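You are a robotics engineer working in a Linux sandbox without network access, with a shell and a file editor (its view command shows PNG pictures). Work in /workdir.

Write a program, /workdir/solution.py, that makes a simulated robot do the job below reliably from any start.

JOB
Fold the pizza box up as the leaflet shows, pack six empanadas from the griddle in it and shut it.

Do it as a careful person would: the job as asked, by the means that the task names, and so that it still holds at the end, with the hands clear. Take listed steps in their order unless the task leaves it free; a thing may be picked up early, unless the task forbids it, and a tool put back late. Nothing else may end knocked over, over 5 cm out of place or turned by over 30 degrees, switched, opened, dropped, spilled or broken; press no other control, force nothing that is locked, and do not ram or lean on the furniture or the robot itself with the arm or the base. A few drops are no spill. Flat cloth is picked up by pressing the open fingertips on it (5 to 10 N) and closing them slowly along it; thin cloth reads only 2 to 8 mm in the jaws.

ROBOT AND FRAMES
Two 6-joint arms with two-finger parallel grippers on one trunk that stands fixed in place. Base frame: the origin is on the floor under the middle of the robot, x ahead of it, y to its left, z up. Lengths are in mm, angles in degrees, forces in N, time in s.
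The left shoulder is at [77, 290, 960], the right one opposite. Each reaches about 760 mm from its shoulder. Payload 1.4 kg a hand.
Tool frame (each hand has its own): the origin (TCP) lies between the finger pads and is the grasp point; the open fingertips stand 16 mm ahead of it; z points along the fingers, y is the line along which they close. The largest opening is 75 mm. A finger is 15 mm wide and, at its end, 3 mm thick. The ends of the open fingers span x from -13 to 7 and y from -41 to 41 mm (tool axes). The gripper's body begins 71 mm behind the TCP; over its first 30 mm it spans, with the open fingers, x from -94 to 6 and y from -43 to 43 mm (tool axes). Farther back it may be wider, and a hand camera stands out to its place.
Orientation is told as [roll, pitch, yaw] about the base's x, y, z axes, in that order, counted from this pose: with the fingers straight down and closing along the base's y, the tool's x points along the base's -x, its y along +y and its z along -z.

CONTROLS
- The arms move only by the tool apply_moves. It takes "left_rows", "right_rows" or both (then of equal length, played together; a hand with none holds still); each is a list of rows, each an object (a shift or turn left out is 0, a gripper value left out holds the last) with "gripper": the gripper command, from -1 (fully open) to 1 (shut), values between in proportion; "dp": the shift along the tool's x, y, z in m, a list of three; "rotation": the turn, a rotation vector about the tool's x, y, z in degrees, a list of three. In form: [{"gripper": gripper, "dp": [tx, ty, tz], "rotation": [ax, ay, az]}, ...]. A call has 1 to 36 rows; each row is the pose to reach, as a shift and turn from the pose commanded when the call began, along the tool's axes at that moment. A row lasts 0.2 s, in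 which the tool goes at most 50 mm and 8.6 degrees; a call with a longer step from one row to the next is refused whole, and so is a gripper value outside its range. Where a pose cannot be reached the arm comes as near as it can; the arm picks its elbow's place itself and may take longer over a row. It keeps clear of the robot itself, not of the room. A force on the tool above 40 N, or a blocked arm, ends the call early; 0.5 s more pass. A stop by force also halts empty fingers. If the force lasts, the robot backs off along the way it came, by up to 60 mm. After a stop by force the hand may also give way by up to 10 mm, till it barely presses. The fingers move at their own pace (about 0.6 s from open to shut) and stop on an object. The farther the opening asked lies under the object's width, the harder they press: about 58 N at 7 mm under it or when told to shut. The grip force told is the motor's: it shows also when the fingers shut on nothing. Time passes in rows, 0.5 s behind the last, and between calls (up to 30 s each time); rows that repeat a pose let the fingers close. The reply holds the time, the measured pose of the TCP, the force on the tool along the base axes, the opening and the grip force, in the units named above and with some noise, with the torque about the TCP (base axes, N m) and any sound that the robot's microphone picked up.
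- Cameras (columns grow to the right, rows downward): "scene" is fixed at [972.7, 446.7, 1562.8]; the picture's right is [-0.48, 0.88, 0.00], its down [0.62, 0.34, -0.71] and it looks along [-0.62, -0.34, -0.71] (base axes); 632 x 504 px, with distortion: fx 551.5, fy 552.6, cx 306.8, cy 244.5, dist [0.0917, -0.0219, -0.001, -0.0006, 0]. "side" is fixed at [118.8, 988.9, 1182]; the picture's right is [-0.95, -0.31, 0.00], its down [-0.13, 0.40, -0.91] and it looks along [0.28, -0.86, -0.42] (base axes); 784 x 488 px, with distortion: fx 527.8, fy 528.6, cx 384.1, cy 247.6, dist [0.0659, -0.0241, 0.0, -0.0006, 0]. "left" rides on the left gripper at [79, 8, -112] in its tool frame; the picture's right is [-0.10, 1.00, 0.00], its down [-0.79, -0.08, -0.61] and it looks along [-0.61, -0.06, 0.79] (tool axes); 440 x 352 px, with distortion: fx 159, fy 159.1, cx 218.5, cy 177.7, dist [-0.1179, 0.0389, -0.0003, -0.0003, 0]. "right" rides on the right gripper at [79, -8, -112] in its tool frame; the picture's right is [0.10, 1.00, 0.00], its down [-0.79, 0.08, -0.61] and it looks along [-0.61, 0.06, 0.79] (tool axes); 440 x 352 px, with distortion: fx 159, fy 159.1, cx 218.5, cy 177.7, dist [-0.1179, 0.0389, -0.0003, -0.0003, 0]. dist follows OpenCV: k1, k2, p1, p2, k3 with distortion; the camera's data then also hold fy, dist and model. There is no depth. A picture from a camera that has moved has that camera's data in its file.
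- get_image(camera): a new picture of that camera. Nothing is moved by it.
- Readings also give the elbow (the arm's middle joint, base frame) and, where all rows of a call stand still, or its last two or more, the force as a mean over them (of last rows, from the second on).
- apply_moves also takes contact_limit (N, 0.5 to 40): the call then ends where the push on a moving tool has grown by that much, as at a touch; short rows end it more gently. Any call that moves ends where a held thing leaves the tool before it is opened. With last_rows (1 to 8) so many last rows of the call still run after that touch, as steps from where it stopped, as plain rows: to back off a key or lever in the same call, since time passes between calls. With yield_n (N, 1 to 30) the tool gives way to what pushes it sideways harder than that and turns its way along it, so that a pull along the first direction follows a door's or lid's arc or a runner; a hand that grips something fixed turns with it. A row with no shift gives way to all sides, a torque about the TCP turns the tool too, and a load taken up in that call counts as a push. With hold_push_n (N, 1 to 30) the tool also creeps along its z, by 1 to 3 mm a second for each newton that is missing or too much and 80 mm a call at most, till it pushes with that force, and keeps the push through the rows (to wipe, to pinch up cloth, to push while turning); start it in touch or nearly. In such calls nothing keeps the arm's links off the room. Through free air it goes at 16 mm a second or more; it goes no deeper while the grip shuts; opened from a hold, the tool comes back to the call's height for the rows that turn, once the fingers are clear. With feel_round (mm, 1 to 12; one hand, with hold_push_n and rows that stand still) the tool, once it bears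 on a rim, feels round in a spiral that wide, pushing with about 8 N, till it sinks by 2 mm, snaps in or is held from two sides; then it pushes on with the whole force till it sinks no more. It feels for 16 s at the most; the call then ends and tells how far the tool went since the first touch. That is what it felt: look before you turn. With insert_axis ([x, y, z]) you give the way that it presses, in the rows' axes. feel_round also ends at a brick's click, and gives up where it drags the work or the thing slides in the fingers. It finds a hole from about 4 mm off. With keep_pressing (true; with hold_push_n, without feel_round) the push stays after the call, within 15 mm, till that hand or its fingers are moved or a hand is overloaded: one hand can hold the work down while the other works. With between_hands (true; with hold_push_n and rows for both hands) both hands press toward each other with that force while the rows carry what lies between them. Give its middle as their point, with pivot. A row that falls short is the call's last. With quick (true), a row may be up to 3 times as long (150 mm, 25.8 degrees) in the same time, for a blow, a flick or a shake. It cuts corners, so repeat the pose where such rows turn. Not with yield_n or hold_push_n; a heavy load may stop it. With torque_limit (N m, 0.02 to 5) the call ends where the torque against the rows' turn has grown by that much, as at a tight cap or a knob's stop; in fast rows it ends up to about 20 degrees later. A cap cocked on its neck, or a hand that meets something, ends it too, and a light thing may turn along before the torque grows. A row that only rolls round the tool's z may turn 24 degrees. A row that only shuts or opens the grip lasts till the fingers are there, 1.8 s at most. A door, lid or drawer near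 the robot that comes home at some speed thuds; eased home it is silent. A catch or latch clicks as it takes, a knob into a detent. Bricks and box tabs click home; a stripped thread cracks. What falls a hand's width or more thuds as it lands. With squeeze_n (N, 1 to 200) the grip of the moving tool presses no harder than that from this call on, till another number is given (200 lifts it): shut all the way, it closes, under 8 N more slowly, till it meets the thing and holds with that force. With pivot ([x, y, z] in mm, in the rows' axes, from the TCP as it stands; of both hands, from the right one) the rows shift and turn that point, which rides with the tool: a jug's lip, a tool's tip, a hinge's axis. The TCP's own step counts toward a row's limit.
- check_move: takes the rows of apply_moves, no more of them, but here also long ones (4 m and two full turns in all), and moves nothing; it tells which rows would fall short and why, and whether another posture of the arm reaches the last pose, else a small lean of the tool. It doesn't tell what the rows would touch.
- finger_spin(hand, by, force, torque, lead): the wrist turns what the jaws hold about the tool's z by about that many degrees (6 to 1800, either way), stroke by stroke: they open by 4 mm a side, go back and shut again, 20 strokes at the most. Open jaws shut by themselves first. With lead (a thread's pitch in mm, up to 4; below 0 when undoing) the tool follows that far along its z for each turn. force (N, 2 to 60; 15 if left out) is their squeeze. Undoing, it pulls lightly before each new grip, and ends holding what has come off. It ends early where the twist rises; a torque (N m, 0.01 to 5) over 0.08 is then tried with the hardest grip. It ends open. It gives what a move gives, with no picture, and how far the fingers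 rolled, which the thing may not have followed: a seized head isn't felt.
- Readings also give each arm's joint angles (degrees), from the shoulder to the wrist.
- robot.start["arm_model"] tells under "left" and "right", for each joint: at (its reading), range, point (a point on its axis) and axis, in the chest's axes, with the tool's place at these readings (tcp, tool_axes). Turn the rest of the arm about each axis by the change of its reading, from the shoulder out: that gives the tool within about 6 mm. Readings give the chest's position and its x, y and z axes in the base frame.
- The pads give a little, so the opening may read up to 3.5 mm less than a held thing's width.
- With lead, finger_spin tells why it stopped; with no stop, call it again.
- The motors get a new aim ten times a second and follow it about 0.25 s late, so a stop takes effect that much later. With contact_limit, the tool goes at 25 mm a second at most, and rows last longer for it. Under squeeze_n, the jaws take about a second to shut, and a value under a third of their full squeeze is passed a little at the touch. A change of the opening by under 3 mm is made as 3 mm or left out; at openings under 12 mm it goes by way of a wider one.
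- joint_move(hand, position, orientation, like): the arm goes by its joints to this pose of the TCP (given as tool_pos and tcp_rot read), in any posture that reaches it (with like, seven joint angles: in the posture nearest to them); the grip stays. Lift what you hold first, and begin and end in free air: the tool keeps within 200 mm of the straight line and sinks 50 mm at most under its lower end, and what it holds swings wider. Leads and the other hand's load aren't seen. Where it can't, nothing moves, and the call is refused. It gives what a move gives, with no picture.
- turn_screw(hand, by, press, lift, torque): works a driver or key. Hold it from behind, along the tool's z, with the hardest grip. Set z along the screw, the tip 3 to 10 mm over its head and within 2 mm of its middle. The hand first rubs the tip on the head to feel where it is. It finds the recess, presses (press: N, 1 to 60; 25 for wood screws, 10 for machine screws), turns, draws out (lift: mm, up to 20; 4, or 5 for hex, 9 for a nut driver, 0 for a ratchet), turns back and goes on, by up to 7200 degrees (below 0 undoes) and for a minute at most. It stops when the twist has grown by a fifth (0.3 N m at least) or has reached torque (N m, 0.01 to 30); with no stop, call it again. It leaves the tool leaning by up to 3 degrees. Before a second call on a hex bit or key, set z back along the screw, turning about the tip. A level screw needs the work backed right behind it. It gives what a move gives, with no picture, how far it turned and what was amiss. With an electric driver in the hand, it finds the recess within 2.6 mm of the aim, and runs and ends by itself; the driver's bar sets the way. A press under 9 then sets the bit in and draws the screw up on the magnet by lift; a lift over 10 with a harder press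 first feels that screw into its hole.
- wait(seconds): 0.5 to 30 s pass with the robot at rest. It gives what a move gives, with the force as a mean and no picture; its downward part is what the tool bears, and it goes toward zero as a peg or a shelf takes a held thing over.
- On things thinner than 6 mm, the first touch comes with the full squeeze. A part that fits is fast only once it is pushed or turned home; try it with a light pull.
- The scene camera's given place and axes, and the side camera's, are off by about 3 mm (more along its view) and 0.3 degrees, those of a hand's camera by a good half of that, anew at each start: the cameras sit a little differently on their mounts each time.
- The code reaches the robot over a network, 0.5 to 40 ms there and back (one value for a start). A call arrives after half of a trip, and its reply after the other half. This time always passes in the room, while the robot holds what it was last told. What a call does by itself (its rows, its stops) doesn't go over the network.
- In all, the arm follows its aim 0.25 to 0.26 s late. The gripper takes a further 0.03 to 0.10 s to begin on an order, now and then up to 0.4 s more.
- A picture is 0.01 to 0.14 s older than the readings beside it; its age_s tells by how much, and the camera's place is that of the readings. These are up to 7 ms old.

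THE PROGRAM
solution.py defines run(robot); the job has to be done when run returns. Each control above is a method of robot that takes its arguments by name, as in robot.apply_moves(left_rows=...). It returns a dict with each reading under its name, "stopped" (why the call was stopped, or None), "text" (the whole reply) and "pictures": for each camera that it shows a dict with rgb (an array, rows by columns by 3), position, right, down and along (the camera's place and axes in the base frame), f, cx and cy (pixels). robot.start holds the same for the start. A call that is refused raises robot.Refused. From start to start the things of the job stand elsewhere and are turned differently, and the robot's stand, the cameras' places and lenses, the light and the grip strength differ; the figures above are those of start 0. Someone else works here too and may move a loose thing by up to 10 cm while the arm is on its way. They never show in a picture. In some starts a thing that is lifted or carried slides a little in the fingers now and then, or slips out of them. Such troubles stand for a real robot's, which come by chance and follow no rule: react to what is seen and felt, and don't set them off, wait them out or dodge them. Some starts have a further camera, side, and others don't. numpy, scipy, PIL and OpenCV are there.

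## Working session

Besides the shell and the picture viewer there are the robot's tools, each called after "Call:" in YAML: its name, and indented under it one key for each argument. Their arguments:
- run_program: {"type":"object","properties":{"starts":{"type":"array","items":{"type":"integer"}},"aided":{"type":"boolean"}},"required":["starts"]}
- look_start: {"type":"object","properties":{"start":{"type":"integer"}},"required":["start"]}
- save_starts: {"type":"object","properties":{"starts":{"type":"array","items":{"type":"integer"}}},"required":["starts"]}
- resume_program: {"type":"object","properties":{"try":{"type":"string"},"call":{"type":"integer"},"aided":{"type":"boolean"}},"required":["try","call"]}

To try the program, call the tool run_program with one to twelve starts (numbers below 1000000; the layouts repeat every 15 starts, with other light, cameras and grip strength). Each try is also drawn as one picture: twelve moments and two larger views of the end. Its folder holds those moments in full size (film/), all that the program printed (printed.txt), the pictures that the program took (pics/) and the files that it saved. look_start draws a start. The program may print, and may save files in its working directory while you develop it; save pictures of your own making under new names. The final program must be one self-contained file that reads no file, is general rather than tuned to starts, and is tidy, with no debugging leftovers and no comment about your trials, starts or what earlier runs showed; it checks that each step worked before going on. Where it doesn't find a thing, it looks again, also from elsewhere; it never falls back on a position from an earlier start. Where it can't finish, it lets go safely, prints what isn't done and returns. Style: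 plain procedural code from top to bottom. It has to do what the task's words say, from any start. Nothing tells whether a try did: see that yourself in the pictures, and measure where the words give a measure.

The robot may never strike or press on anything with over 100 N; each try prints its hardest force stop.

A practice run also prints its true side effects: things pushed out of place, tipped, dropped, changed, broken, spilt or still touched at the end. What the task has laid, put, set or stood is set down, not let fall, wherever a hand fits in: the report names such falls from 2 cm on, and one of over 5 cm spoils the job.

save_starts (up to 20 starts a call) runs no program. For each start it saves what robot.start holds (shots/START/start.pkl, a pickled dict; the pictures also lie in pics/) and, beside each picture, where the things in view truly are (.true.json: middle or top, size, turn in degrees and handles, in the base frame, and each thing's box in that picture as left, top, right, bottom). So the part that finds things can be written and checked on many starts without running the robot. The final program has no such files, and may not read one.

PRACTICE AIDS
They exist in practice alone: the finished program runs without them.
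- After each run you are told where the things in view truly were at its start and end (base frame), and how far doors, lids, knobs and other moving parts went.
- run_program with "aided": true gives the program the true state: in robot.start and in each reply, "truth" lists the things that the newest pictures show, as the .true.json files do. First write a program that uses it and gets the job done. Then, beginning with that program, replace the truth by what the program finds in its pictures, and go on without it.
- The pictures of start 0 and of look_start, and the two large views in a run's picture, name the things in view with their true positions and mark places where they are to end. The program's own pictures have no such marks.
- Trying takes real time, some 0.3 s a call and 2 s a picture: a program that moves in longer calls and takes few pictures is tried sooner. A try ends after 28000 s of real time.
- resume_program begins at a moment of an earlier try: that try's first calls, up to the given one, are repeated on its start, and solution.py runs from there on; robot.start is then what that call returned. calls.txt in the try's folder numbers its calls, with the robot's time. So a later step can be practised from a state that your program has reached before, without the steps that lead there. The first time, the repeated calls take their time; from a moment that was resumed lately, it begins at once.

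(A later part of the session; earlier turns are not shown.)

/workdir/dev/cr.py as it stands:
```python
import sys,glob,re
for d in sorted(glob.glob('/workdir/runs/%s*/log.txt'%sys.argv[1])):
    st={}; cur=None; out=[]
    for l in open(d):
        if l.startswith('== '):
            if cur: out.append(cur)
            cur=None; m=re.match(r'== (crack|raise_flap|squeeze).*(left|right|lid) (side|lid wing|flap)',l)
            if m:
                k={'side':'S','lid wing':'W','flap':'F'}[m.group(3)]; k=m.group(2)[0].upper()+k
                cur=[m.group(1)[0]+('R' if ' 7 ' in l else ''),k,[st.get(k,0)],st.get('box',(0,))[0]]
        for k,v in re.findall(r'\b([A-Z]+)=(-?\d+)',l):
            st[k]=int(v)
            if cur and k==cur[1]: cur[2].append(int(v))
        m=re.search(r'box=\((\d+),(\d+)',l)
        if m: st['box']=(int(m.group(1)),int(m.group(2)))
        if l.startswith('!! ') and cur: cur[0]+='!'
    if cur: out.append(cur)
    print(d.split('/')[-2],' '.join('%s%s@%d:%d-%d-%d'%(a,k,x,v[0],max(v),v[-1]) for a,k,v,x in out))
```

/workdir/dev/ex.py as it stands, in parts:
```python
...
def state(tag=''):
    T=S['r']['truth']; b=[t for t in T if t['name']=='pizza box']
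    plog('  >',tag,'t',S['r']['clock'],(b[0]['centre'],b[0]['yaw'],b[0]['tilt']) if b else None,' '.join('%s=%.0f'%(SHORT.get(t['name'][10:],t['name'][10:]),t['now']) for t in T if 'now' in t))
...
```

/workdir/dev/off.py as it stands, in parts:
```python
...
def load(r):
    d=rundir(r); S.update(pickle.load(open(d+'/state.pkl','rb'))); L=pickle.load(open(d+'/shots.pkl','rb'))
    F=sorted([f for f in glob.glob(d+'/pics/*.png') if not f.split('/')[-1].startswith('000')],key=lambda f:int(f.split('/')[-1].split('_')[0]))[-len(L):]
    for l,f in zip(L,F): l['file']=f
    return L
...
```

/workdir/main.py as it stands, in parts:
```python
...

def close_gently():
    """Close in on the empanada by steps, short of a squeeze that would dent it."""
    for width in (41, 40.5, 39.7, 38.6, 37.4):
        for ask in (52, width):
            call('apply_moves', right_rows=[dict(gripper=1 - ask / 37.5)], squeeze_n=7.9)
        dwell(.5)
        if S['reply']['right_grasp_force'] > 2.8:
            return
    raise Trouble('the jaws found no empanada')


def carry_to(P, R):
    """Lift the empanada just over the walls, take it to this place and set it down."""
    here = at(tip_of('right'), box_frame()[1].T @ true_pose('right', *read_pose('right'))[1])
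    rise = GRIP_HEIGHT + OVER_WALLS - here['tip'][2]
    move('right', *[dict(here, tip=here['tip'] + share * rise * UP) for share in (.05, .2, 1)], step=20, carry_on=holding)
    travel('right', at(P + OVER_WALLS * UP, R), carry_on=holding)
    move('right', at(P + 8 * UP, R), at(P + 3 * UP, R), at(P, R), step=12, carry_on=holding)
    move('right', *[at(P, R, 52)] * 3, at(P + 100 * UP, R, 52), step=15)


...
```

```bash
cd /workdir; for s in 5 7 9 13 0 14; do echo "## $s"; awk '/== seat_tabs/{f=1} f&&/MARK|END/{exit} f' runs/106_start$s/log.txt | grep -v '^\.' | sed 's/^[0-9]* [a-z_\/]*://; s/box=([^)]*)//; s/ F\[[^]]*\]//; s/ [LR][SFB]E*=[0-9]*//g; s/r\[[-0-9]*,\([-0-9]*\),[-0-9]*\]\[[-0-9]*,\([-0-9]*\),[-0-9]*\]/r\1\2/; s/^[0-9]* //' | cut -c1-70 | tr '\n' '|' | tr -s ' ' | cut -c1-1500; echo; done
```

```text
## 5
== seat_tabs |l[84,-91,55] w0/41 |l[83,-89,50] w0/40 |r-102-78 w24/1 WT=70|r-93-85 w8/54 IW=110|r-105-81 w24/0 IW=109|r-95-86 w9/54 WT=71|r-105-81 w24/0 WT=70|r-95-86 w9/54 WT=71|l[83,-92,91] w0/41 |l[84,-91,57] w0/41 |l[84,-90,53] w0/41 |r-107-83 w24/0 WT=83 IW=96 heard: click, click|l[71,16,129] w0/41 |r-114-83 w30/0 |>> look t485/854 box 384,212,8 err [ 2. 2. -0.] WT 90(83) IW 90(96) |

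## 7
== seat_tabs |l[82,-93,51] w0/42 |l[83,-89,49] w0/42 |r-92-67 w25/1 WT=51 FW=89 IW=111|r-89-81 w8/56 WT=58 FW=90 IW=122|r-97-72 w25/1 WT=54 IW=115|r-92-83 w8/56 WT=58 IW=122|r-98-73 w25/1 WT=54 IW=114|r-92-84 w8/56 WT=58 IW=122|l[80,-93,89] w0/42 IW=121|l[84,-92,53] w0/42 |l[84,-90,51] w0/42 |r-99-74 w24/1 WT=52 IW=114|r-94-86 w8/56 WT=57 FW=91 IW=122|r-100-75 w25/1 WT=53 FW=90 IW=114|r-95-86 w8/57 WT=57 FW=91 IW=122|r-101-76 w25/0 WT=53 FW=90 IW=115|r-95-87 w8/56 WT=57 FW=91 IW=122|l[83,-94,89] w0/42 WT=58 FW=90|l[84,-97,53] w0/42 |l[85,-94,49] w0/42 |r-102-78 w24/1 WT=53 IW=116|r-96-87 w8/56 WT=58 IW=122|r-100-76 w25/1 WT=51 IW=114|r-95-87 w8/57 WT=58 IW=122|r-102-78 w25/1 WT=54 IW=115|r-95-87 w8/56 WT=58 IW=122|l[80,-98,90] w0/42 IW=121|l[84,-90,58] w0/42 |l[84,-87,56] w0/42 |r-103-78 w24/0 WT=74 IW=96|r-95-87 w8/56 WT=71 IW=109|r-105-81 w25/0 WT=81 IW=98 heard: click, click|l[72,19,126] w0/42 |r-115-84 w30/0 |>> look t572/1020 box 396,214,7 err [ 1. 4. -0.] WT 90(81) IW 90(98) |

## 9
== seat_tabs |l[82,-92,52] w0/46 |l[80,-88,45] w0/45 |l[81,-92,91] w0/46 |l[82,-89,51] w0/46 |l[81,-86,46] w0/46 |r-98-75 w24/1 IW=109|r-90-81 w9/60 WT=72 IW=108|r-102-78 w24/1 WT=74 IW=104|r-92-83 w9/60 WT=77|r-103-80 w24/1 IW=102|r-92-83 w9/60 WT=78|l[79,-90,91] w0/46 IW=103|l[83,-95,50] w0/45 |l[82,-94,46] w0/46 |r-106-82 w24/0 IW=101|r-96-87 w9/60 WT=79 IW=102|r-104-80 w24/0 WT=78 IW=100|r-96-88 w9/60 WT=79 IW=101|r-106-82 w24/0 IW=100|r-96-87 w9/60 IW=101|l[81,-96,91] w0/46 |l[84,-88,55] w0/45 |l[83,-87,50] w0/46 |r-106-81 w24/0 WT=88 IW=91 heard: click, click|l[71,18,129] w0/45 FW=89 WT=89 IW=90|r-114-84 w30/0 |>> look t523/903 box 383,209,7 err [-3. -3. 0.] |

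## 13
== seat_tabs |l[84,-92,55] w0/40 |l[83,-89,50] w0/41 WT=71|r-101-77 w24/1 WT=70 IW=109|r-92-84 w9/54 WT=71 IW=110|r-104-80 w24/0 WT=70 IW=108|r-93-85 w9/54 IW=110|r-102-78 w24/0 IW=109|r-94-85 w9/54 IW=110|l[82,-92,91] w0/41 |l[85,-90,55] w0/40 |l[85,-88,50] w0/40 |r-104-80 w24/0 IW=109|r-95-86 w9/54 WT=71|r-103-80 w24/0 WT=70|r-95-86 w8/54 WT=71|r-105-81 w24/0 WT=70|r-96-87 w9/54 WT=72 IW=108|l[83,-92,90] w0/41 |l[84,-97,51] w0/41 |l[83,-94,48] w0/41 |r-105-81 w24/0 WT=74 IW=105|r-97-89 w9/54 WT=75|r-107-83 w24/0 WT=76 IW=103|r-98-89 w9/54 WT=77|r-106-82 w24/0 IW=102|r-97-89 w9/54 WT=78|l[82,-96,91] w0/41 |l[85,-90,56] w0/40 |l[84,-87,53] w0/40 |r-106-82 w24/0 WT=86 IW=93 heard: click, click|l[73,19,126] w0/41 FW=89|r-114-84 w30/0 |>> look t896/1407 box 393,211,7 err [3. 1. 1.] WT 90(86) |

## 0
== seat_tabs |l[83,-93,54] w0/44 |l[82,-89,49] w0/44 IW=120|r-94-70 w24/1 WT=53 IW=113|r-91-82 w8/58 WT=58 IW=122|r-97-73 w24/1 WT=54 IW=114|r-92-84 w8/58 WT=58 IW=122|r-98-74 w24/0 WT=53 IW=114|r-93-85 w8/58 FW=91 WT=57 IW=122|l[81,-92,91] w0/44 FW=90 WT=58|l[84,-92,55] w0/44 |l[83,-90,49] w0/43 |r-99-75 w24/1 WT=53 IW=114|r-94-86 w8/58 FW=91 WT=57 IW=122|r-99-75 w24/1 FW=90 WT=53 IW=113|r-94-86 w8/58 FW=91 WT=57 IW=122|r-99-75 w24/1 FW=90 WT=52 IW=114|r-94-86 w8/58 WT=57 IW=122|l[82,-92,92] w0/44 WT=58|l[84,-96,54] w0/44 IW=121|l[84,-93,48] w0/44 |r-100-76 w24/0 WT=52 IW=114|r-96-88 w8/58 FW=91 WT=57 IW=122|r-102-77 w24/1 FW=90 WT=53 IW=114|r-96-87 w8/58 FW=91 WT=57 IW=122|r-102-78 w24/2 FW=90 WT=53 IW=115|r-97-88 w8/58 FW=91 WT=57 IW=122|l[83,-96,91] w0/44 FW=90 WT=58|l[84,-89,58] w0/44 |l[84,-87,54] w0/44 |r-104-79 w24/0 WT=70 IW=100|r-96-88 w8/58 IW=110|r-104-80 w24/0 IW=109|r-96-88 w8/58 IW=110|r-105-80 w24/0 IW=109|r-97-88 w8/58 IW=110|l[82,-88,91] w0/44 |!! seat_tabs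 the tabs did not click home|!!!! the tabs did not click home|

## 14
== seat_tabs |l[84,-92,50] w0/37 WT=59|l[85,-88,47] w0/37 |r-94-69 w24/0 FW=89 WT=53 IW=112|r-90-82 w8/50 FW=90 WT=58 IW=121|r-98-74 w25/1 WT=54 IW=114|r-93-84 w8/50 WT=58 IW=121|r-98-74 w25/0 WT=53 IW=114|r-93-85 w8/50 WT=58 IW=121|l[82,-91,91] w0/37 WT=59|l[85,-91,55] w0/37 |l[84,-88,51] w0/37 |r-100-76 w24/1 WT=53 IW=114|r-94-86 w8/50 WT=58 IW=122|r-100-76 w25/1 WT=53 IW=114|r-95-86 w8/50 FW=91 WT=57 IW=122|r-101-77 w25/1 FW=90 WT=53 IW=115|r-95-86 w8/50 FW=91 WT=58 IW=122|l[83,-93,90] w0/37 FW=90 IW=121|l[84,-96,52] w0/37 |l[85,-93,47] w0/38 |r-101-77 w24/1 WT=53 IW=115|r-95-87 w8/50 WT=58 IW=122|r-102-77 w24/0 WT=54 IW=115|r-95-87 w8/50 WT=58 IW=121|r-102-78 w24/1 WT=53 IW=115|r-96-88 w8/50 WT=58 IW=122|l[83,-96,90] w0/37 IW=121|l[85,-89,57] w0/37 |l[85,-87,53] w0/37 WT=59|r-103-79 w24/0 WT=61 IW=108|r-96-88 w8/50 WT=71 IW=109|r-105-81 w24/0 WT=70|r-97-89 w9/50 WT=71|r-105-82 w24/0 WT=70|r-98-89 w9/50 WT=71|l[84,-90,91] w0/38 |!! seat_tabs the tabs did not click home|!!!! the tabs did not click home|
```

```bash
cd /workdir; for s in 3 0 5; do echo "## $s"; awk '/== crease_front/{f=1} f&&/== seat|END/{exit} f' runs/106_start$s/log.txt | grep -v '^\.' | sed 's/^[0-9]* [a-z_\/]*://; s/box=([^)]*)//' | cut -c1-120 | sed -n "$([ $s = 3 ] && echo '8,60p' || echo '16,30p')"; done
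```

```text
## 3
1192 l[95,47,100] F[3,-3,5] w3/29  LFE=97 WT=1 FW=26 RFE=87 RS=91 BW=-3
1193 RFE=88 RS=92
1195 l[96,66,54] F[-6,3,-1] w2/26  FW=11 RFE=86 RS=91
1196 r[-11,-129,90] F[4,4,3] w0/40 
1197 l[96,65,17] F[2,0,-20] w2/60  RS=90 BW=0
>> look t612/929 box 396,200,5 err [-2. -1. -0.] RS 87(90) 
== roll_front 
1209 r[-30,-202,11] F[2,2,-3] w0/40 FW=10
1210 r[-26,-167,71] F[3,4,2] w0/40  WT=9 FW=39 IW=8 RFE=87
1214 r[-28,-144,87] F[-1,2,3] w0/41  WT=8 FW=57 IW=7 RFE=88
1214 r[-29,-126,95] F[1,4,2] w0/40 FW=70 RFE=89
1214 r[-34,-105,89][-34,-95,100] F[4,5,-1] w15/0 WT=7 FW=89 IW=6 RFE=90
1214 r[-33,-115,59][-32,-93,79] F[2,7,-2] w30/0 WT=12 FW=91 IW=9 RFE=94
1214 r[-32,-124,43][-30,-91,69] F[5,13,-8] w42/0  WT=16 FW=92 IW=8 RFE=115
1214 r[-33,-122,38][-31,-82,64] F[7,17,-13] w48/0  LFE=99 WT=49 IW=9 RFE=118
1214 r[-28,-113,40][-27,-71,62] F[10,19,-18] w48/0  LFE=100 WT=53 IW=12 RFE=123
== lock_front 
1223 r[-28,-115,62][-27,-67,60] F[4,12,-15] w48/0 LFE=103 WT=65 RFE=117 RS=91
1224 r[-28,-108,60][-28,-67,57] F[5,11,-23] w42/0 LFE=104 WT=70 FW=91 IW=13 RFE=113
1226 r[-28,-98,55][-29,-68,53] F[4,5,-29] w31/0 WT=74 IW=14 RFE=106
1226 r[-29,-99,48][-30,-68,46] F[6,8,-30] w31/0  LFE=106 WT=89 IW=8 RFE=107
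1226 r[-24,-101,59][-24,-70,57] F[11,16,-36] w32/0  LFE=105 WT=88 IW=6 RFE=94 stopped in row 5 (right hand): the arm was
!! lock_front stopped in row 5 (right hand): the arm was blocked; the commanded pose is now the measured one
!!!! stopped in row 5 (right hand): the arm was blocked; the commanded pose is now the measured one
## 0
1210 r[-24,-167,71] F[-1,3,4] w0/44  FW=40 WT=8 IW=7
1214 r[-27,-143,88] F[1,2,4] w0/44 FW=59 RFE=88
1214 r[-29,-125,96] F[0,3,1] w0/44  FW=72 IW=6 RFE=89
1214 r[-33,-106,90][-33,-96,100] F[2,5,-2] w15/0 FW=90 WT=7 RFE=90 LFE=90
1214 r[-34,-107,66][-33,-86,87] F[1,5,-3] w30/0 FW=91 WT=19 IW=13 RFE=96 LFE=93
1214 r[-35,-105,51][-34,-73,78] F[2,5,-6] w42/0  WT=41 RFE=104 LFE=97
1214 r[-34,-106,40][-34,-67,67] F[3,7,-8] w48/1 WT=43 IW=34 RFE=108
1214 r[-30,-103,33][-30,-62,56] F[4,7,-8] w48/1 WT=55 IW=40 RFE=106 LS=84 LFE=98
== lock_front 
1223 r[-32,-99,33][-32,-51,35] F[7,20,-4] w48/1 WT=60 IW=64 RFE=95 LS=86 LFE=94
1224 r[-32,-101,19][-32,-60,17] F[-3,-3,-10] w41/2  FW=90 WT=52 IW=88 RFE=90 LFE=92 stopped in row 5 (right hand): the h
603 
603 LFE=93
1224 r[-37,-100,9][-37,-59,8] F[-2,0,-7] w41/1 WT=51 IW=90 LFE=92
1226 r[-38,-98,7][-38,-66,6] F[-4,-8,-14] w32/7  WT=50 IW=103 RFE=92
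## 5
1210 r[-25,-167,72] F[2,4,2] w0/40  FW=41 WT=8 IW=7
1214 r[-27,-144,88] F[-2,2,3] w0/40  FW=58
1214 r[-29,-124,95] F[0,4,2] w0/41  FW=71 RFE=89
1214 r[-33,-104,90][-33,-94,101] F[1,3,-2] w15/0 LFE=90 FW=90 WT=7 IW=6 RFE=90
1214 r[-33,-108,66][-33,-86,87] F[0,5,-3] w30/0 LFE=92 FW=91 WT=16 IW=12 RFE=94
1214 r[-34,-105,51][-33,-73,79] F[2,6,-5] w42/0  LFE=96 WT=38 IW=13 RFE=101
1214 r[-33,-105,41][-33,-66,69] F[7,9,-7] w48/1 LFE=99 WT=56 IW=14 RFE=102
1214 r[-32,-106,34][-32,-64,57] F[7,9,-10] w48/0 LS=86 WT=72 IW=19 RFE=100
== lock_front 
1223 r[-31,-98,35][-31,-50,37] F[7,16,-5] w48/1 LFE=94 LS=90 WT=87 IW=32 RFE=94
1224 r[-33,-101,16][-33,-57,14] F[-5,-3,-9] w44/1  LFE=92 FW=90 WT=97 IW=41 RFE=92 stopped in row 6 (right hand): the he
603 IW=43
603  LFE=91
1224 r[-36,-99,8][-36,-58,7] F[-2,2,-7] w41/3 WT=98 IW=45 RFE=91
1226 r[-37,-98,8][-37,-65,7] F[-3,-4,-14] w32/6  IW=55
```

```bash
cd /workdir; for s in 3 0 5 9 11 2; do echo "## $s"; awk '/== crease_front/{f=1} f&&/== seat|END/{exit} f' runs/106_start$s/log.txt | grep -v '^\.' | awk '/>> look/{n++} n>=2' | grep -oE "box=\([^)]*\)|== [a-z_]*|box [0-9,]*" | tr '\n' ' ' | sed 's/box=//g; s/,74[0-9],/,/g'; echo; done; for s in 3 9 11 2; do awk '/== roll_front/{f=1} f&&/== lock|END/{exit} f' runs/106_start$s/log.txt | grep -v '^\.' | tail -5| sed 's/^[0-9]* [a-z_\/]*://; s/box=(\([0-9]*,[0-9]*\),[0-9]*,\([-0-9]*\),[0-9]*)/B\1,\2/; s/^[0-9]* r\[[^]]*\]//' | cut -c1-90; echo; done; grep MARK runs/106*/log.txt | grep ears | cut -c6-
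```

```text
## 3
box 396,200,5 == roll_front (398,202,5,0) (398,202,5,0) (396,204,4,0) (396,206,4,0) (398,215,3,0) == lock_front (399,215,3,0) (399,216,3,0) 
## 0
box 384,207,2 == roll_front (385,209,2,0) (385,210,2,0) (384,210,1,0) == lock_front (385,210,1,0) (385,210,1,0) (384,211,1,0) (385,212,1,0) (385,212,1,0) (385,214,1,0) (385,226,2,3) 
## 5
box 391,203,6 == roll_front (389,203,6,0) (389,203,6,0) (389,203,5,0) (388,203,5,0) (388,204,5,0) == lock_front (388,204,5,0) (388,204,5,0) (387,205,5,0) (388,205,5,0) (388,205,5,0) (388,207,5,0) (388,216,6,2) 
## 9
box 385,200,5 == roll_front (390,206,5,0) (389,207,5,0) (388,208,5,0) == lock_front (389,208,5,0) (389,208,5,0) (389,209,5,0) (389,210,5,0) (395,222,750,5,3) 
## 11
box 400,201,5 == roll_front (399,201,5,0) (399,201,4,0) (399,202,4,0) (398,202,4,0) == lock_front (398,203,4,0) (398,203,4,0) (398,203,4,0) (399,204,4,0) (404,218,751,5,3) 
## 2
box 396,201,4 == roll_front (398,203,5,0) (397,204,4,0) (397,204,4,0) (396,205,4,0) == lock_front (396,205,4,0) (396,205,4,0) (396,206,4,0) (396,210,3,0) (398,218,4,3) 
[-34,-95,100] F[4,5,-1] w15/0 WT=7 FW=89 IW=6 RFE=90
[-32,-93,79] F[2,7,-2] w30/0 WT=12 FW=91 IW=9 RFE=94
[-30,-91,69] F[5,13,-8] w42/0 B396,204,4 WT=16 FW=92 IW=8 RFE=115
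[-31,-82,64] F[7,17,-13] w48/0 B396,206,4 LFE=99 WT=49 IW=9 RFE=118
[-27,-71,62] F[10,19,-18] w48/0 B398,215,3 LFE=100 WT=53 IW=12 RFE=123

[-34,-95,99] F[2,4,-2] w15/0 LFE=90 FW=89 WT=7 IW=6 RFE=90
[-35,-88,85] F[3,7,-4] w30/0 LFE=92 FW=91 WT=15 IW=12 RFE=94
[-36,-75,77] F[4,8,-6] w42/0 B388,208,5 LFE=95 WT=39 RFE=102
[-36,-68,64] F[6,10,-7] w48/1 LFE=99 WT=64 IW=13 RFE=103
[-34,-65,56] F[5,8,-12] w48/0 WT=69 IW=24 RFE=102

[-34,-95,100] F[2,4,-2] w15/0 LFE=90 FW=90 RFE=90
[-33,-85,90] F[3,7,-5] w30/0 LFE=92 FW=91 IW=13 WT=17 RFE=93
[-34,-72,81] F[6,8,-6] w42/1 B398,202,4 LFE=96 WT=39 RS=90 RFE=98
[-33,-64,67] F[4,5,-7] w48/1 LFE=99 IW=18 WT=59 RFE=99
[-33,-64,54] F[4,5,-9] w48/1 LS=88 WT=78 RFE=98

[-33,-95,100] F[2,4,-1] w15/0 LFE=89 FW=89 WT=7 IW=6 RFE=90
[-33,-87,88] F[2,6,-5] w30/0 LFE=92 FW=91 WT=14 IW=11 RFE=93
[-33,-74,80] F[4,7,-6] w42/1 B396,205,4 LFE=96 WT=35 IW=13 RFE=102
[-33,-66,68] F[4,6,-8] w48/0 LFE=98 WT=50 IW=22 RFE=108
[-32,-64,57] F[7,10,-11] w48/1 LFE=99 WT=61 IW=31 RFE=107

106_start0/log.txt:MARK fold_ears 201
106_start11/log.txt:MARK fold_ears 194
106_start13/log.txt:MARK fold_ears 494
106_start14/log.txt:MARK fold_ears 229
106_start2/log.txt:MARK fold_ears 179
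106_start3/log.txt:MARK fold_ears 306
106_start5/log.txt:MARK fold_ears 190
106_start7/log.txt:MARK fold_ears 230
106_start9/log.txt:MARK fold_ears 203
```

```bash
cd /workdir; f(){ grep -v '^\.' | sed 's/^[0-9]* [a-z_\/]*://; s/box=(\([0-9]*,[0-9]*\),[0-9]*,\([-0-9]*\),[0-9]*)/B\1,\2/'; }; echo "## 1"; f < runs/106_start1/log.txt | tail -44 | head -22 | cut -c1-130; echo "## 7"; awk '/MARK fold_front/{f=1} f' runs/106_start7/log.txt | f | head -32 | cut -c1-130; python3 dev/cr.py 106 | cut -c1-150 | tail -30
```

```text
## 1
603 
828 l[86,62,91][113,61,91] F[3,-1,2] w27/0 RS=80
603 
828 r[-138,-690,230][-134,-615,230] F[0,0,0] w75/0 
>> look t254/392 box 369,209,3 err [ 1. -1. -0.]  
== shove 1 [463.3 207.    0. ] 
854 l[100,61,29] F[2,-1,-1] w2/29 B366,210,3 RS=90
!! shove out of reach of the left arm
== back_off 
603 
828 l[86,61,92][113,61,91] F[0,0,2] w27/0 RS=80
603 
828 r[-132,-692,230][-129,-617,230] F[0,0,0] w75/0 
>> look t270/412 box 366,210,2 err [ 0. -0. -1.]  
== shove 1 [463.3 207.    0. ] 
854 l[100,61,29] F[-1,0,0] w2/31 B364,211,3 RS=90
!! shove out of reach of the left arm
== back_off 
603 
828 l[86,61,91][114,61,90] F[2,0,2] w27/0 RS=80
603 
828 r[-126,-693,230][-123,-619,230] F[0,0,0] w75/0 
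## 7
MARK fold_front 313
== bring_to [384.  75.   4.] 
== shove 1 [384.  75.   4.] 
854 l[99,61,27] F[4,-2,0] w2/29 B392,210,7 RS=90
857 l[56,-80,95][97,-82,95] F[-15,9,-1] w40/0 B382,73,4
>> look t588/1044 box 384,77,3 err [ 2.  4. -1.] WT 90(81) IW 90(98) 
>> look t593/1051 box 384,76,4 err [ 2.  3. -0.] WT 90(81) IW 90(98) 
== crack right lid wing 
940 l[89,255,3][149,254,0] F[1,0,-6] w60/0 
942 l[87,254,2][138,254,-1] F[2,-1,-21] w51/15 
950 l[84,255,1][111,255,16] F[-2,0,-16] w30/0 RW=0
952 l[74,253,67][149,253,68] F[17,0,2] w75/0 B382,72,4
>> look t607/1070 box 384,76,4 err [ 2.  4. -0.] WT 90(81) IW 90(98) 
== crack right lid wing 
940 l[89,254,3][149,253,0] F[5,0,-6] w60/0 
942 l[88,254,2][139,254,-1] F[-8,0,-21] w51/13 
950 l[85,253,1][109,253,14] F[-1,1,-16] w27/0 B383,73,4
952 l[76,255,68][150,255,68] F[12,-1,1] w75/0 
>> look t622/1090 box 384,76,4 err [ 1.  3. -0.] WT 90(81) IW 90(98) 
== crack right lid wing 
940 l[88,253,3][149,253,0] F[7,0,-6] w60/0 
942 l[87,252,2][139,252,-1] F[-8,0,-21] w52/15 
950 l[84,255,1][107,255,14] F[0,-1,-17] w27/0 B383,73,3
952 l[75,256,68][150,256,68] F[4,0,1] w75/0 B383,73,4
>> look t636/1111 box 384,76,4 err [ 1.  3. -0.] WT 90(81) IW 90(98) 
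== crack right lid wing 
940 l[88,255,3][148,255,0] F[7,-1,-6] w60/0 
942 l[86,254,2][138,254,-1] F[-4,0,-21] w52/16 
950 l[83,255,1][109,255,15] F[1,-1,-17] w30/0 
952 l[72,255,67][147,255,67] F[11,-1,2] w75/0 B383,72,4
>> look t651/1130 box 384,76,4 err [ 1.  4. -0.] WT 90(81) IW 90(98) 
== crack right lid wing 
106_start0 cRS@303:0-11-11 rRS@299:11-84-40 rRRS@343:40-136-80 cLS@405:0-9-9 rLS@405:9-85-40 rRLS@428:40-135-79
106_start1 cRS@397:0-9-9 cRS@395:9-37-16 rRS@389:16-89-44 rRRS@373:44-136-80
106_start11 cRS@351:0-14-14 rRS@348:14-87-44 rRRS@340:44-136-80 cLS@406:0-10-10 rLS@406:10-84-40 rRLS@441:40-130-76 sLS@414:76-137-80
106_start13 cRS@399:0-14-14 rRS@396:14-89-44 rRRS@374:43-136-80 cLS@441:0-12-12 cLS@443:12-47-20 cLS@450:20-56-25 cLS@455:25-52-25 rLS@459:25-88-45 rR
106_start14 cRS@398:0-6-6 c!RS@400:6-11-11 rRS@399:11-89-44 rRRS@372:44-136-80 cLS@409:0-0-0 cLS@406:0-1-1 cLS@406:1-5-5 cLS@405:5-10-10 rLS@405:10-86
106_start2 cRS@396:0-14-14 rRS@392:14-88-44 rRRS@365:44-137-80 cLS@413:0-10-10 rLS@415:10-85-40 rRLS@447:40-136-80
106_start3 cRS@389:0-10-10 c!RS@388:10-13-13 rRS@382:13-13-10 rRS@352:10-10-10 rRS@328:10-78-36 rRRS@376:36-136-80 cLS@414:0-9-9 rLS@413:9-9-9 rLS@435
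106_start5 cLS@398:0-11-11 rLS@398:11-86-41 rRLS@420:41-133-78 sLS@400:78-137-81 cRS@391:1-13-13 rRS@390:13-87-42 rRRS@357:42-136-80 cRW@383:1-10-10 r
106_start7 cRS@421:0-5-5 c!RS@422:5-14-14 rRS@418:14-91-44 rRRS@375:44-135-80 cLS@414:0-6-6 cLS@414:6-13-13 cLS@415:13-40-17 cLS@422:17-49-20 cLS@426:
106_start9 cLS@411:0-9-9 cLS@411:9-42-16 cLS@415:16-51-21 cLS@418:21-59-26 cLS@420:26-70-32 rRLS@423:32-131-77 sLS@414:77-137-81 cRS@395:1-14-14 rRS@3
```

```bash
cd /workdir; python3 dev/cr.py 106 | sed 's/106_start//; s/@[0-9]*//g' | cut -c1-420; grep -E "^(>>|==|!!)" runs/106_start1/log.txt | cut -c1-90 | head -24; python3 - <<'EOF'
import pickle,sys
sys.path.insert(0,'/workdir')
import numpy as np
for s in (0,1,2,3,5,7,9,11,13,14):
    S=pickle.load(open('runs/106_start%d/state.pkl'%s,'rb')); print(s,round(S['near edge']),round(S['x'][2],1),end='; ')
EOF
```

```text
0 cRS:0-11-11 rRS:11-84-40 rRRS:40-136-80 cLS:0-9-9 rLS:9-85-40 rRLS:40-135-79
1 cRS:0-9-9 cRS:9-37-16 rRS:16-89-44 rRRS:44-136-80
11 cRS:0-14-14 rRS:14-87-44 rRRS:44-136-80 cLS:0-10-10 rLS:10-84-40 rRLS:40-130-76 sLS:76-137-80
13 cRS:0-14-14 rRS:14-89-44 rRRS:43-136-80 cLS:0-12-12 cLS:12-47-20 cLS:20-56-25 cLS:25-52-25 rLS:25-88-45 rRLS:45-123-72 sLS:72-138-81 cRW:1-15-15 rRW:15-88-44 rRRW:44-118-69 s!RW:69-109-109 sRW:78-156-92 cLW:0-12-12 rLW:12-86-41 rRLW:41-121-71 sLW:71-159-94 cLF:0-35-15 rLF:15-89-45 rRLF:45-100-58
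14 cRS:0-6-6 c!RS:6-11-11 rRS:11-89-44 rRRS:44-136-80 cLS:0-0-0 cLS:0-1-1 cLS:1-5-5 cLS:5-10-10 rLS:10-86-43 rRLS:43-129-76 sLS:76-136-80
2 cRS:0-14-14 rRS:14-88-44 rRRS:44-137-80 cLS:0-10-10 rLS:10-85-40 rRLS:40-136-80
3 cRS:0-10-10 c!RS:10-13-13 rRS:13-13-10 rRS:10-10-10 rRS:10-78-36 rRRS:36-136-80 cLS:0-9-9 rLS:9-9-9 rLS:9-9-7 cLS:7-10-10 rLS:10-10-7 cLS:7-12-12 cLS:12-44-17 cLS:17-54-22 cLS:22-61-27 rLS:27-89-46 rRLS:46-134-78 sLS:78-135-80
5 cLS:0-11-11 rLS:11-86-41 rRLS:41-133-78 sLS:78-137-81 cRS:1-13-13 rRS:13-87-42 rRRS:42-136-80 cRW:1-10-10 rRW:10-60-27 rRW:27-89-46 rRRW:46-144-85 sRW:85-156-93 cLW:1-14-14 rLW:14-86-41 rRLW:41-115-66 sLW:66-160-94 cLF:0-35-14 rLF:14-89-45 rRLF:45-100-58
7 cRS:0-5-5 c!RS:5-14-14 rRS:14-91-44 rRRS:44-135-80 cLS:0-6-6 cLS:6-13-13 cLS:13-40-17 cLS:17-49-20 cLS:20-58-25 rLS:25-88-45 rRLS:45-125-73 sLS:73-136-80 cRW:1-1-0 cRW:0-0-0 cRW:0-0-0 cRW:0-0-0 cRW:0-0-0 cRW:0-0-0 cRW:0-0-0 cRW:0-0-0 cRW:0-0-0 cRW:0-0-0 cRW:0-0-0 cRW:0-0-0 cRW:0-0-0 cRW:0-0-0 cRW:0-0-0 cRW:0-0-0 cRW:0-0-0 cRW:0-0-0 cRW:0-0-0 cRW:0-0-0 cRW:0-0-0 cRW:0-0-0 cRW:0-0-0 cRW:0-3-3
9 cLS:0-9-9 cLS:9-42-16 cLS:16-51-21 cLS:21-59-26 cLS:26-70-32 rRLS:32-131-77 sLS:77-137-81 cRS:1-14-14 rRS:14-86-41 rRRS:41-136-80 cRW:0-14-14 rRW:14-85-40 rRRW:40-121-71 s!RW:71-113-113 sRW:76-156-92 cLW:1-14-14 rLW:14-86-42 rRLW:42-129-76 sLW:76-156-92 cLF:0-33-13 rLF:13-86-43 rRLF:43-100-58
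>> find_blank t0/8 box 460,86,2 err [-0. -1. -0.]  box=(460,87,741,2,0)
>> calibrate t33/54 box 461,86,2 err [ 1. -1. -0.]  
>> look t36/60 box 460,85,1 err [ 0. -2. -1.]  
== bring_to [384. 207.   4.] 
== drag [384. 207.   4.] 
>> look t54/89 box 437,135,2 err [ 2. -0.  0.]  
== drag [384. 207.   4.] 
>> look t71/119 box 407,182,2 err [ 1. -1.  0.]  
== drag [384. 207.   4.] 
>> look t87/142 box 398,194,2 err [ 1. -1.  0.]  
>> look t92/150 box 398,194,2 err [ 1. -1.  0.]  
== crack right side 
>> look t109/175 box 397,194,2 err [2. 0. 0.]  
== crack right side 
>> look t125/200 box 390,194,2 err [ 1. -0. -0.]  
== raise_flap [384. 207.   4.] 0 0 right side 
>> look t141/224 box 361,204,2 err [ 2. -1.  0.]  
== bring_to [384. 207.   4.] 
== drag [384. 207.   4.] 
>> look t157/246 box 375,206,2 err [ 2. -0.  0.]  
>> look t162/253 box 374,205,2 err [ 1. -1.  0.]  
== raise_flap [384. 207.   4.] 48 7 right side 
>> look t190/304 box 376,208,4 err [ 1.  1. -0.]  
== bring_to [463.3 207.    0. ] 
0 145 738.6; 1 304 739.9; 2 130 739.9; 3 222 740.0; 5 237 740.3; 7 262 737.2; 9 218 739.3; 11 82 737.5; 13 295 738.9; 14 183 739.7; 
```

```bash
cd /workdir; f(){ grep -v '^\.' | sed 's/^[0-9]* [a-z_\/]*\/\([a-z_]*\):[0-9]*/\1/; s/box=(\([0-9]*,[0-9]*\),[0-9]*,\([-0-9]*\),[0-9]*)/B\1,\2/; s/ F\[[^]]*\]//; s/r\[[^]]*\]\[/[/'; }; awk '/MARK fold_lid_flaps/{f=1} f' runs/106_start5/log.txt | f | grep -v "^>> look" | cut -c1-70 | awk '/^==/{printf "\n"} {printf "%s|",$0}' | tr -s ' ' | sed 's/close_gently/cg/g; s/carry_to/ct/g' | cut -c1-600 | head -12; grep -E "^(>>|==|!!)" runs/106_start9/log.txt | cut -c1-90 | sed -n 3,14p;  grep -E "fit" runs/106_start9/log.txt | sed -n 26,34p; grep -h "cg\|close_gently" runs/106_start{5,9,13}/log.txt | grep -oE "w[0-9]+/[0-9]+" | grep -v w5 | tr '\n'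 ' '
```

```text
MARK fold_lid_flaps 398|
== bring_to [387. 58. 3.] |
== shove 1 [387. 58. 3.] |shove l[102,60,28] w2/33 B385,67,5|shove l[84,48,97][125,47,97] w40/0 B387,58,3|
== pack_one [-45. -48.] |pack_one [-71,-216,11] w63/0 |cg [-72,-220,10] w53/0 |cg [-76,-227,9] w41/3 |cg |ct [-79,-228,72] w41/3 |ct [-42,-29,11] w41/3 |ct [-43,-24,105] w52/0 B387,58,3|
== pack_one [-45. 2.] |
== pack_one [-45. 2.] |pack_one [-29,-132,15] w62/0 |cg [-30,-135,15] w53/0 |cg [-33,-140,12] w41/2 stopped in row 1 (right hand): the h|cg |cg [-31,-136,12] w52/0 |cg [-34,-141,12] w41/4 stopped in row 1 (right hand): the h|cg |ct [-37,-144,75] w41/4 |ct [-42,22,16] w41/3 |ct [-42,27,109] w52/0 |
== pack_one [-45. 52.] 62.0 |pack_one [25,-265,15] w62/0 |cg [22,-269,14] w52/0 |cg [19,-274,14] w40/4 |cg |ct [18,-275,74] w40/4 |ct [-43,73,14] w40/4 |ct [-45,76,106] w52/0 |
== pack_one [ 45. -48.] |pack_one [58,-196,16] w63/0 |cg [56,-201,15] w51/0 |cg [54,-206,15] w40/4 |cg |ct [48,-207,73] w40/5 |ct [48,-28,16] w40/4 |ct [47,-23,108] w52/0 |
== pack_one [45. 2.] 62.0 |pack_one [112,-312,17] w62/0 |cg [110,-316,15] w52/0 |cg [108,-322,15] w40/4 |cg |ct [104,-321,72] w40/4 |ct [46,24,14] w40/5 |ct [47,28,106] w52/0 |
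== pack_one [45. 52.] |pack_one [155,-247,17] w63/0 |cg [151,-251,15] w53/0 |cg [148,-257,14] w41/0 stopped in row 1 (right hand): the h|cg |cg [150,-253,14] w52/0 |cg [147,-257,14] w40/0 |cg |cg [150,-252,14] w52/0 |cg [147,-257,14] w40/0 |cg |cg [150,-252,14] w52/0 |cg [147,-258,14] w39/0 |cg |cg [150,-252,14] w52/0 |cg [147,-259,14] w37/0 |cg |!! pack_one the jaws found no empanada|
== back_off |take_aim |back_off l[-95,361,228][-90,436,228] w75/0 |take_aim |back_off [151,-247,98] w62/0 |
== pack_one [45. 52.] |
>> look t41/63 box 406,101,-21 err [-5. -5. -1.]  
== crack left side 
>> look t51/79 box 407,102,-21 err [-4. -4. -1.] LS 5(9) 
== crack left side 
>> look t60/96 box 412,101,-21 err [-3. -3. -1.] LS 5(16) 
== crack left side 
>> look t70/112 box 414,100,-21 err [-4. -3. -1.] LS 2(21) 
== crack left side 
>> look t80/130 box 417,99,-21 err [-3. -3. -1.] LS -1(26) 
== crack left side 
>> look t90/149 box 419,98,-20 err [-4. -3. -0.]  
== raise_flap [414. 207.   0.] 48 7 left side 
.  fit left 55 91/93 [416.7  98.9 737.  -20.6]
.  fit left 62 52/57 [419.3  97.  737.  -20.5]
.  fit left 62 78/87 [419.1  97.6 737.  -20.4]
.  fit left 72 70/82 [412.2 207.4 737.    0.4]
.  fit left 74 46/62 [412.3 207.5 737.    0.3]
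.  fit left 72 83/88 [411.7 208.4 737.    0.2]
.  fit left 74 70/73 [412.4 207.2 736.8   0.2]
.  fit left 81 65/74 [414.1 207.5 736.8   0.4]
.  fit left 83 48/53 [413.9 207.2 736.8   0.3]
w41/3 w41/2 w41/4 w40/4 w40/4 w40/4 w41/0 w40/0 w40/0 w39/0 w37/0 w41/2 w40/4 w40/5 w40/6 w41/3 w40/4 w41/3 w40/5 w40/5 w41/4 w40/5 w41/2 w40/5 w40/5 w41/1 w40/4 
```

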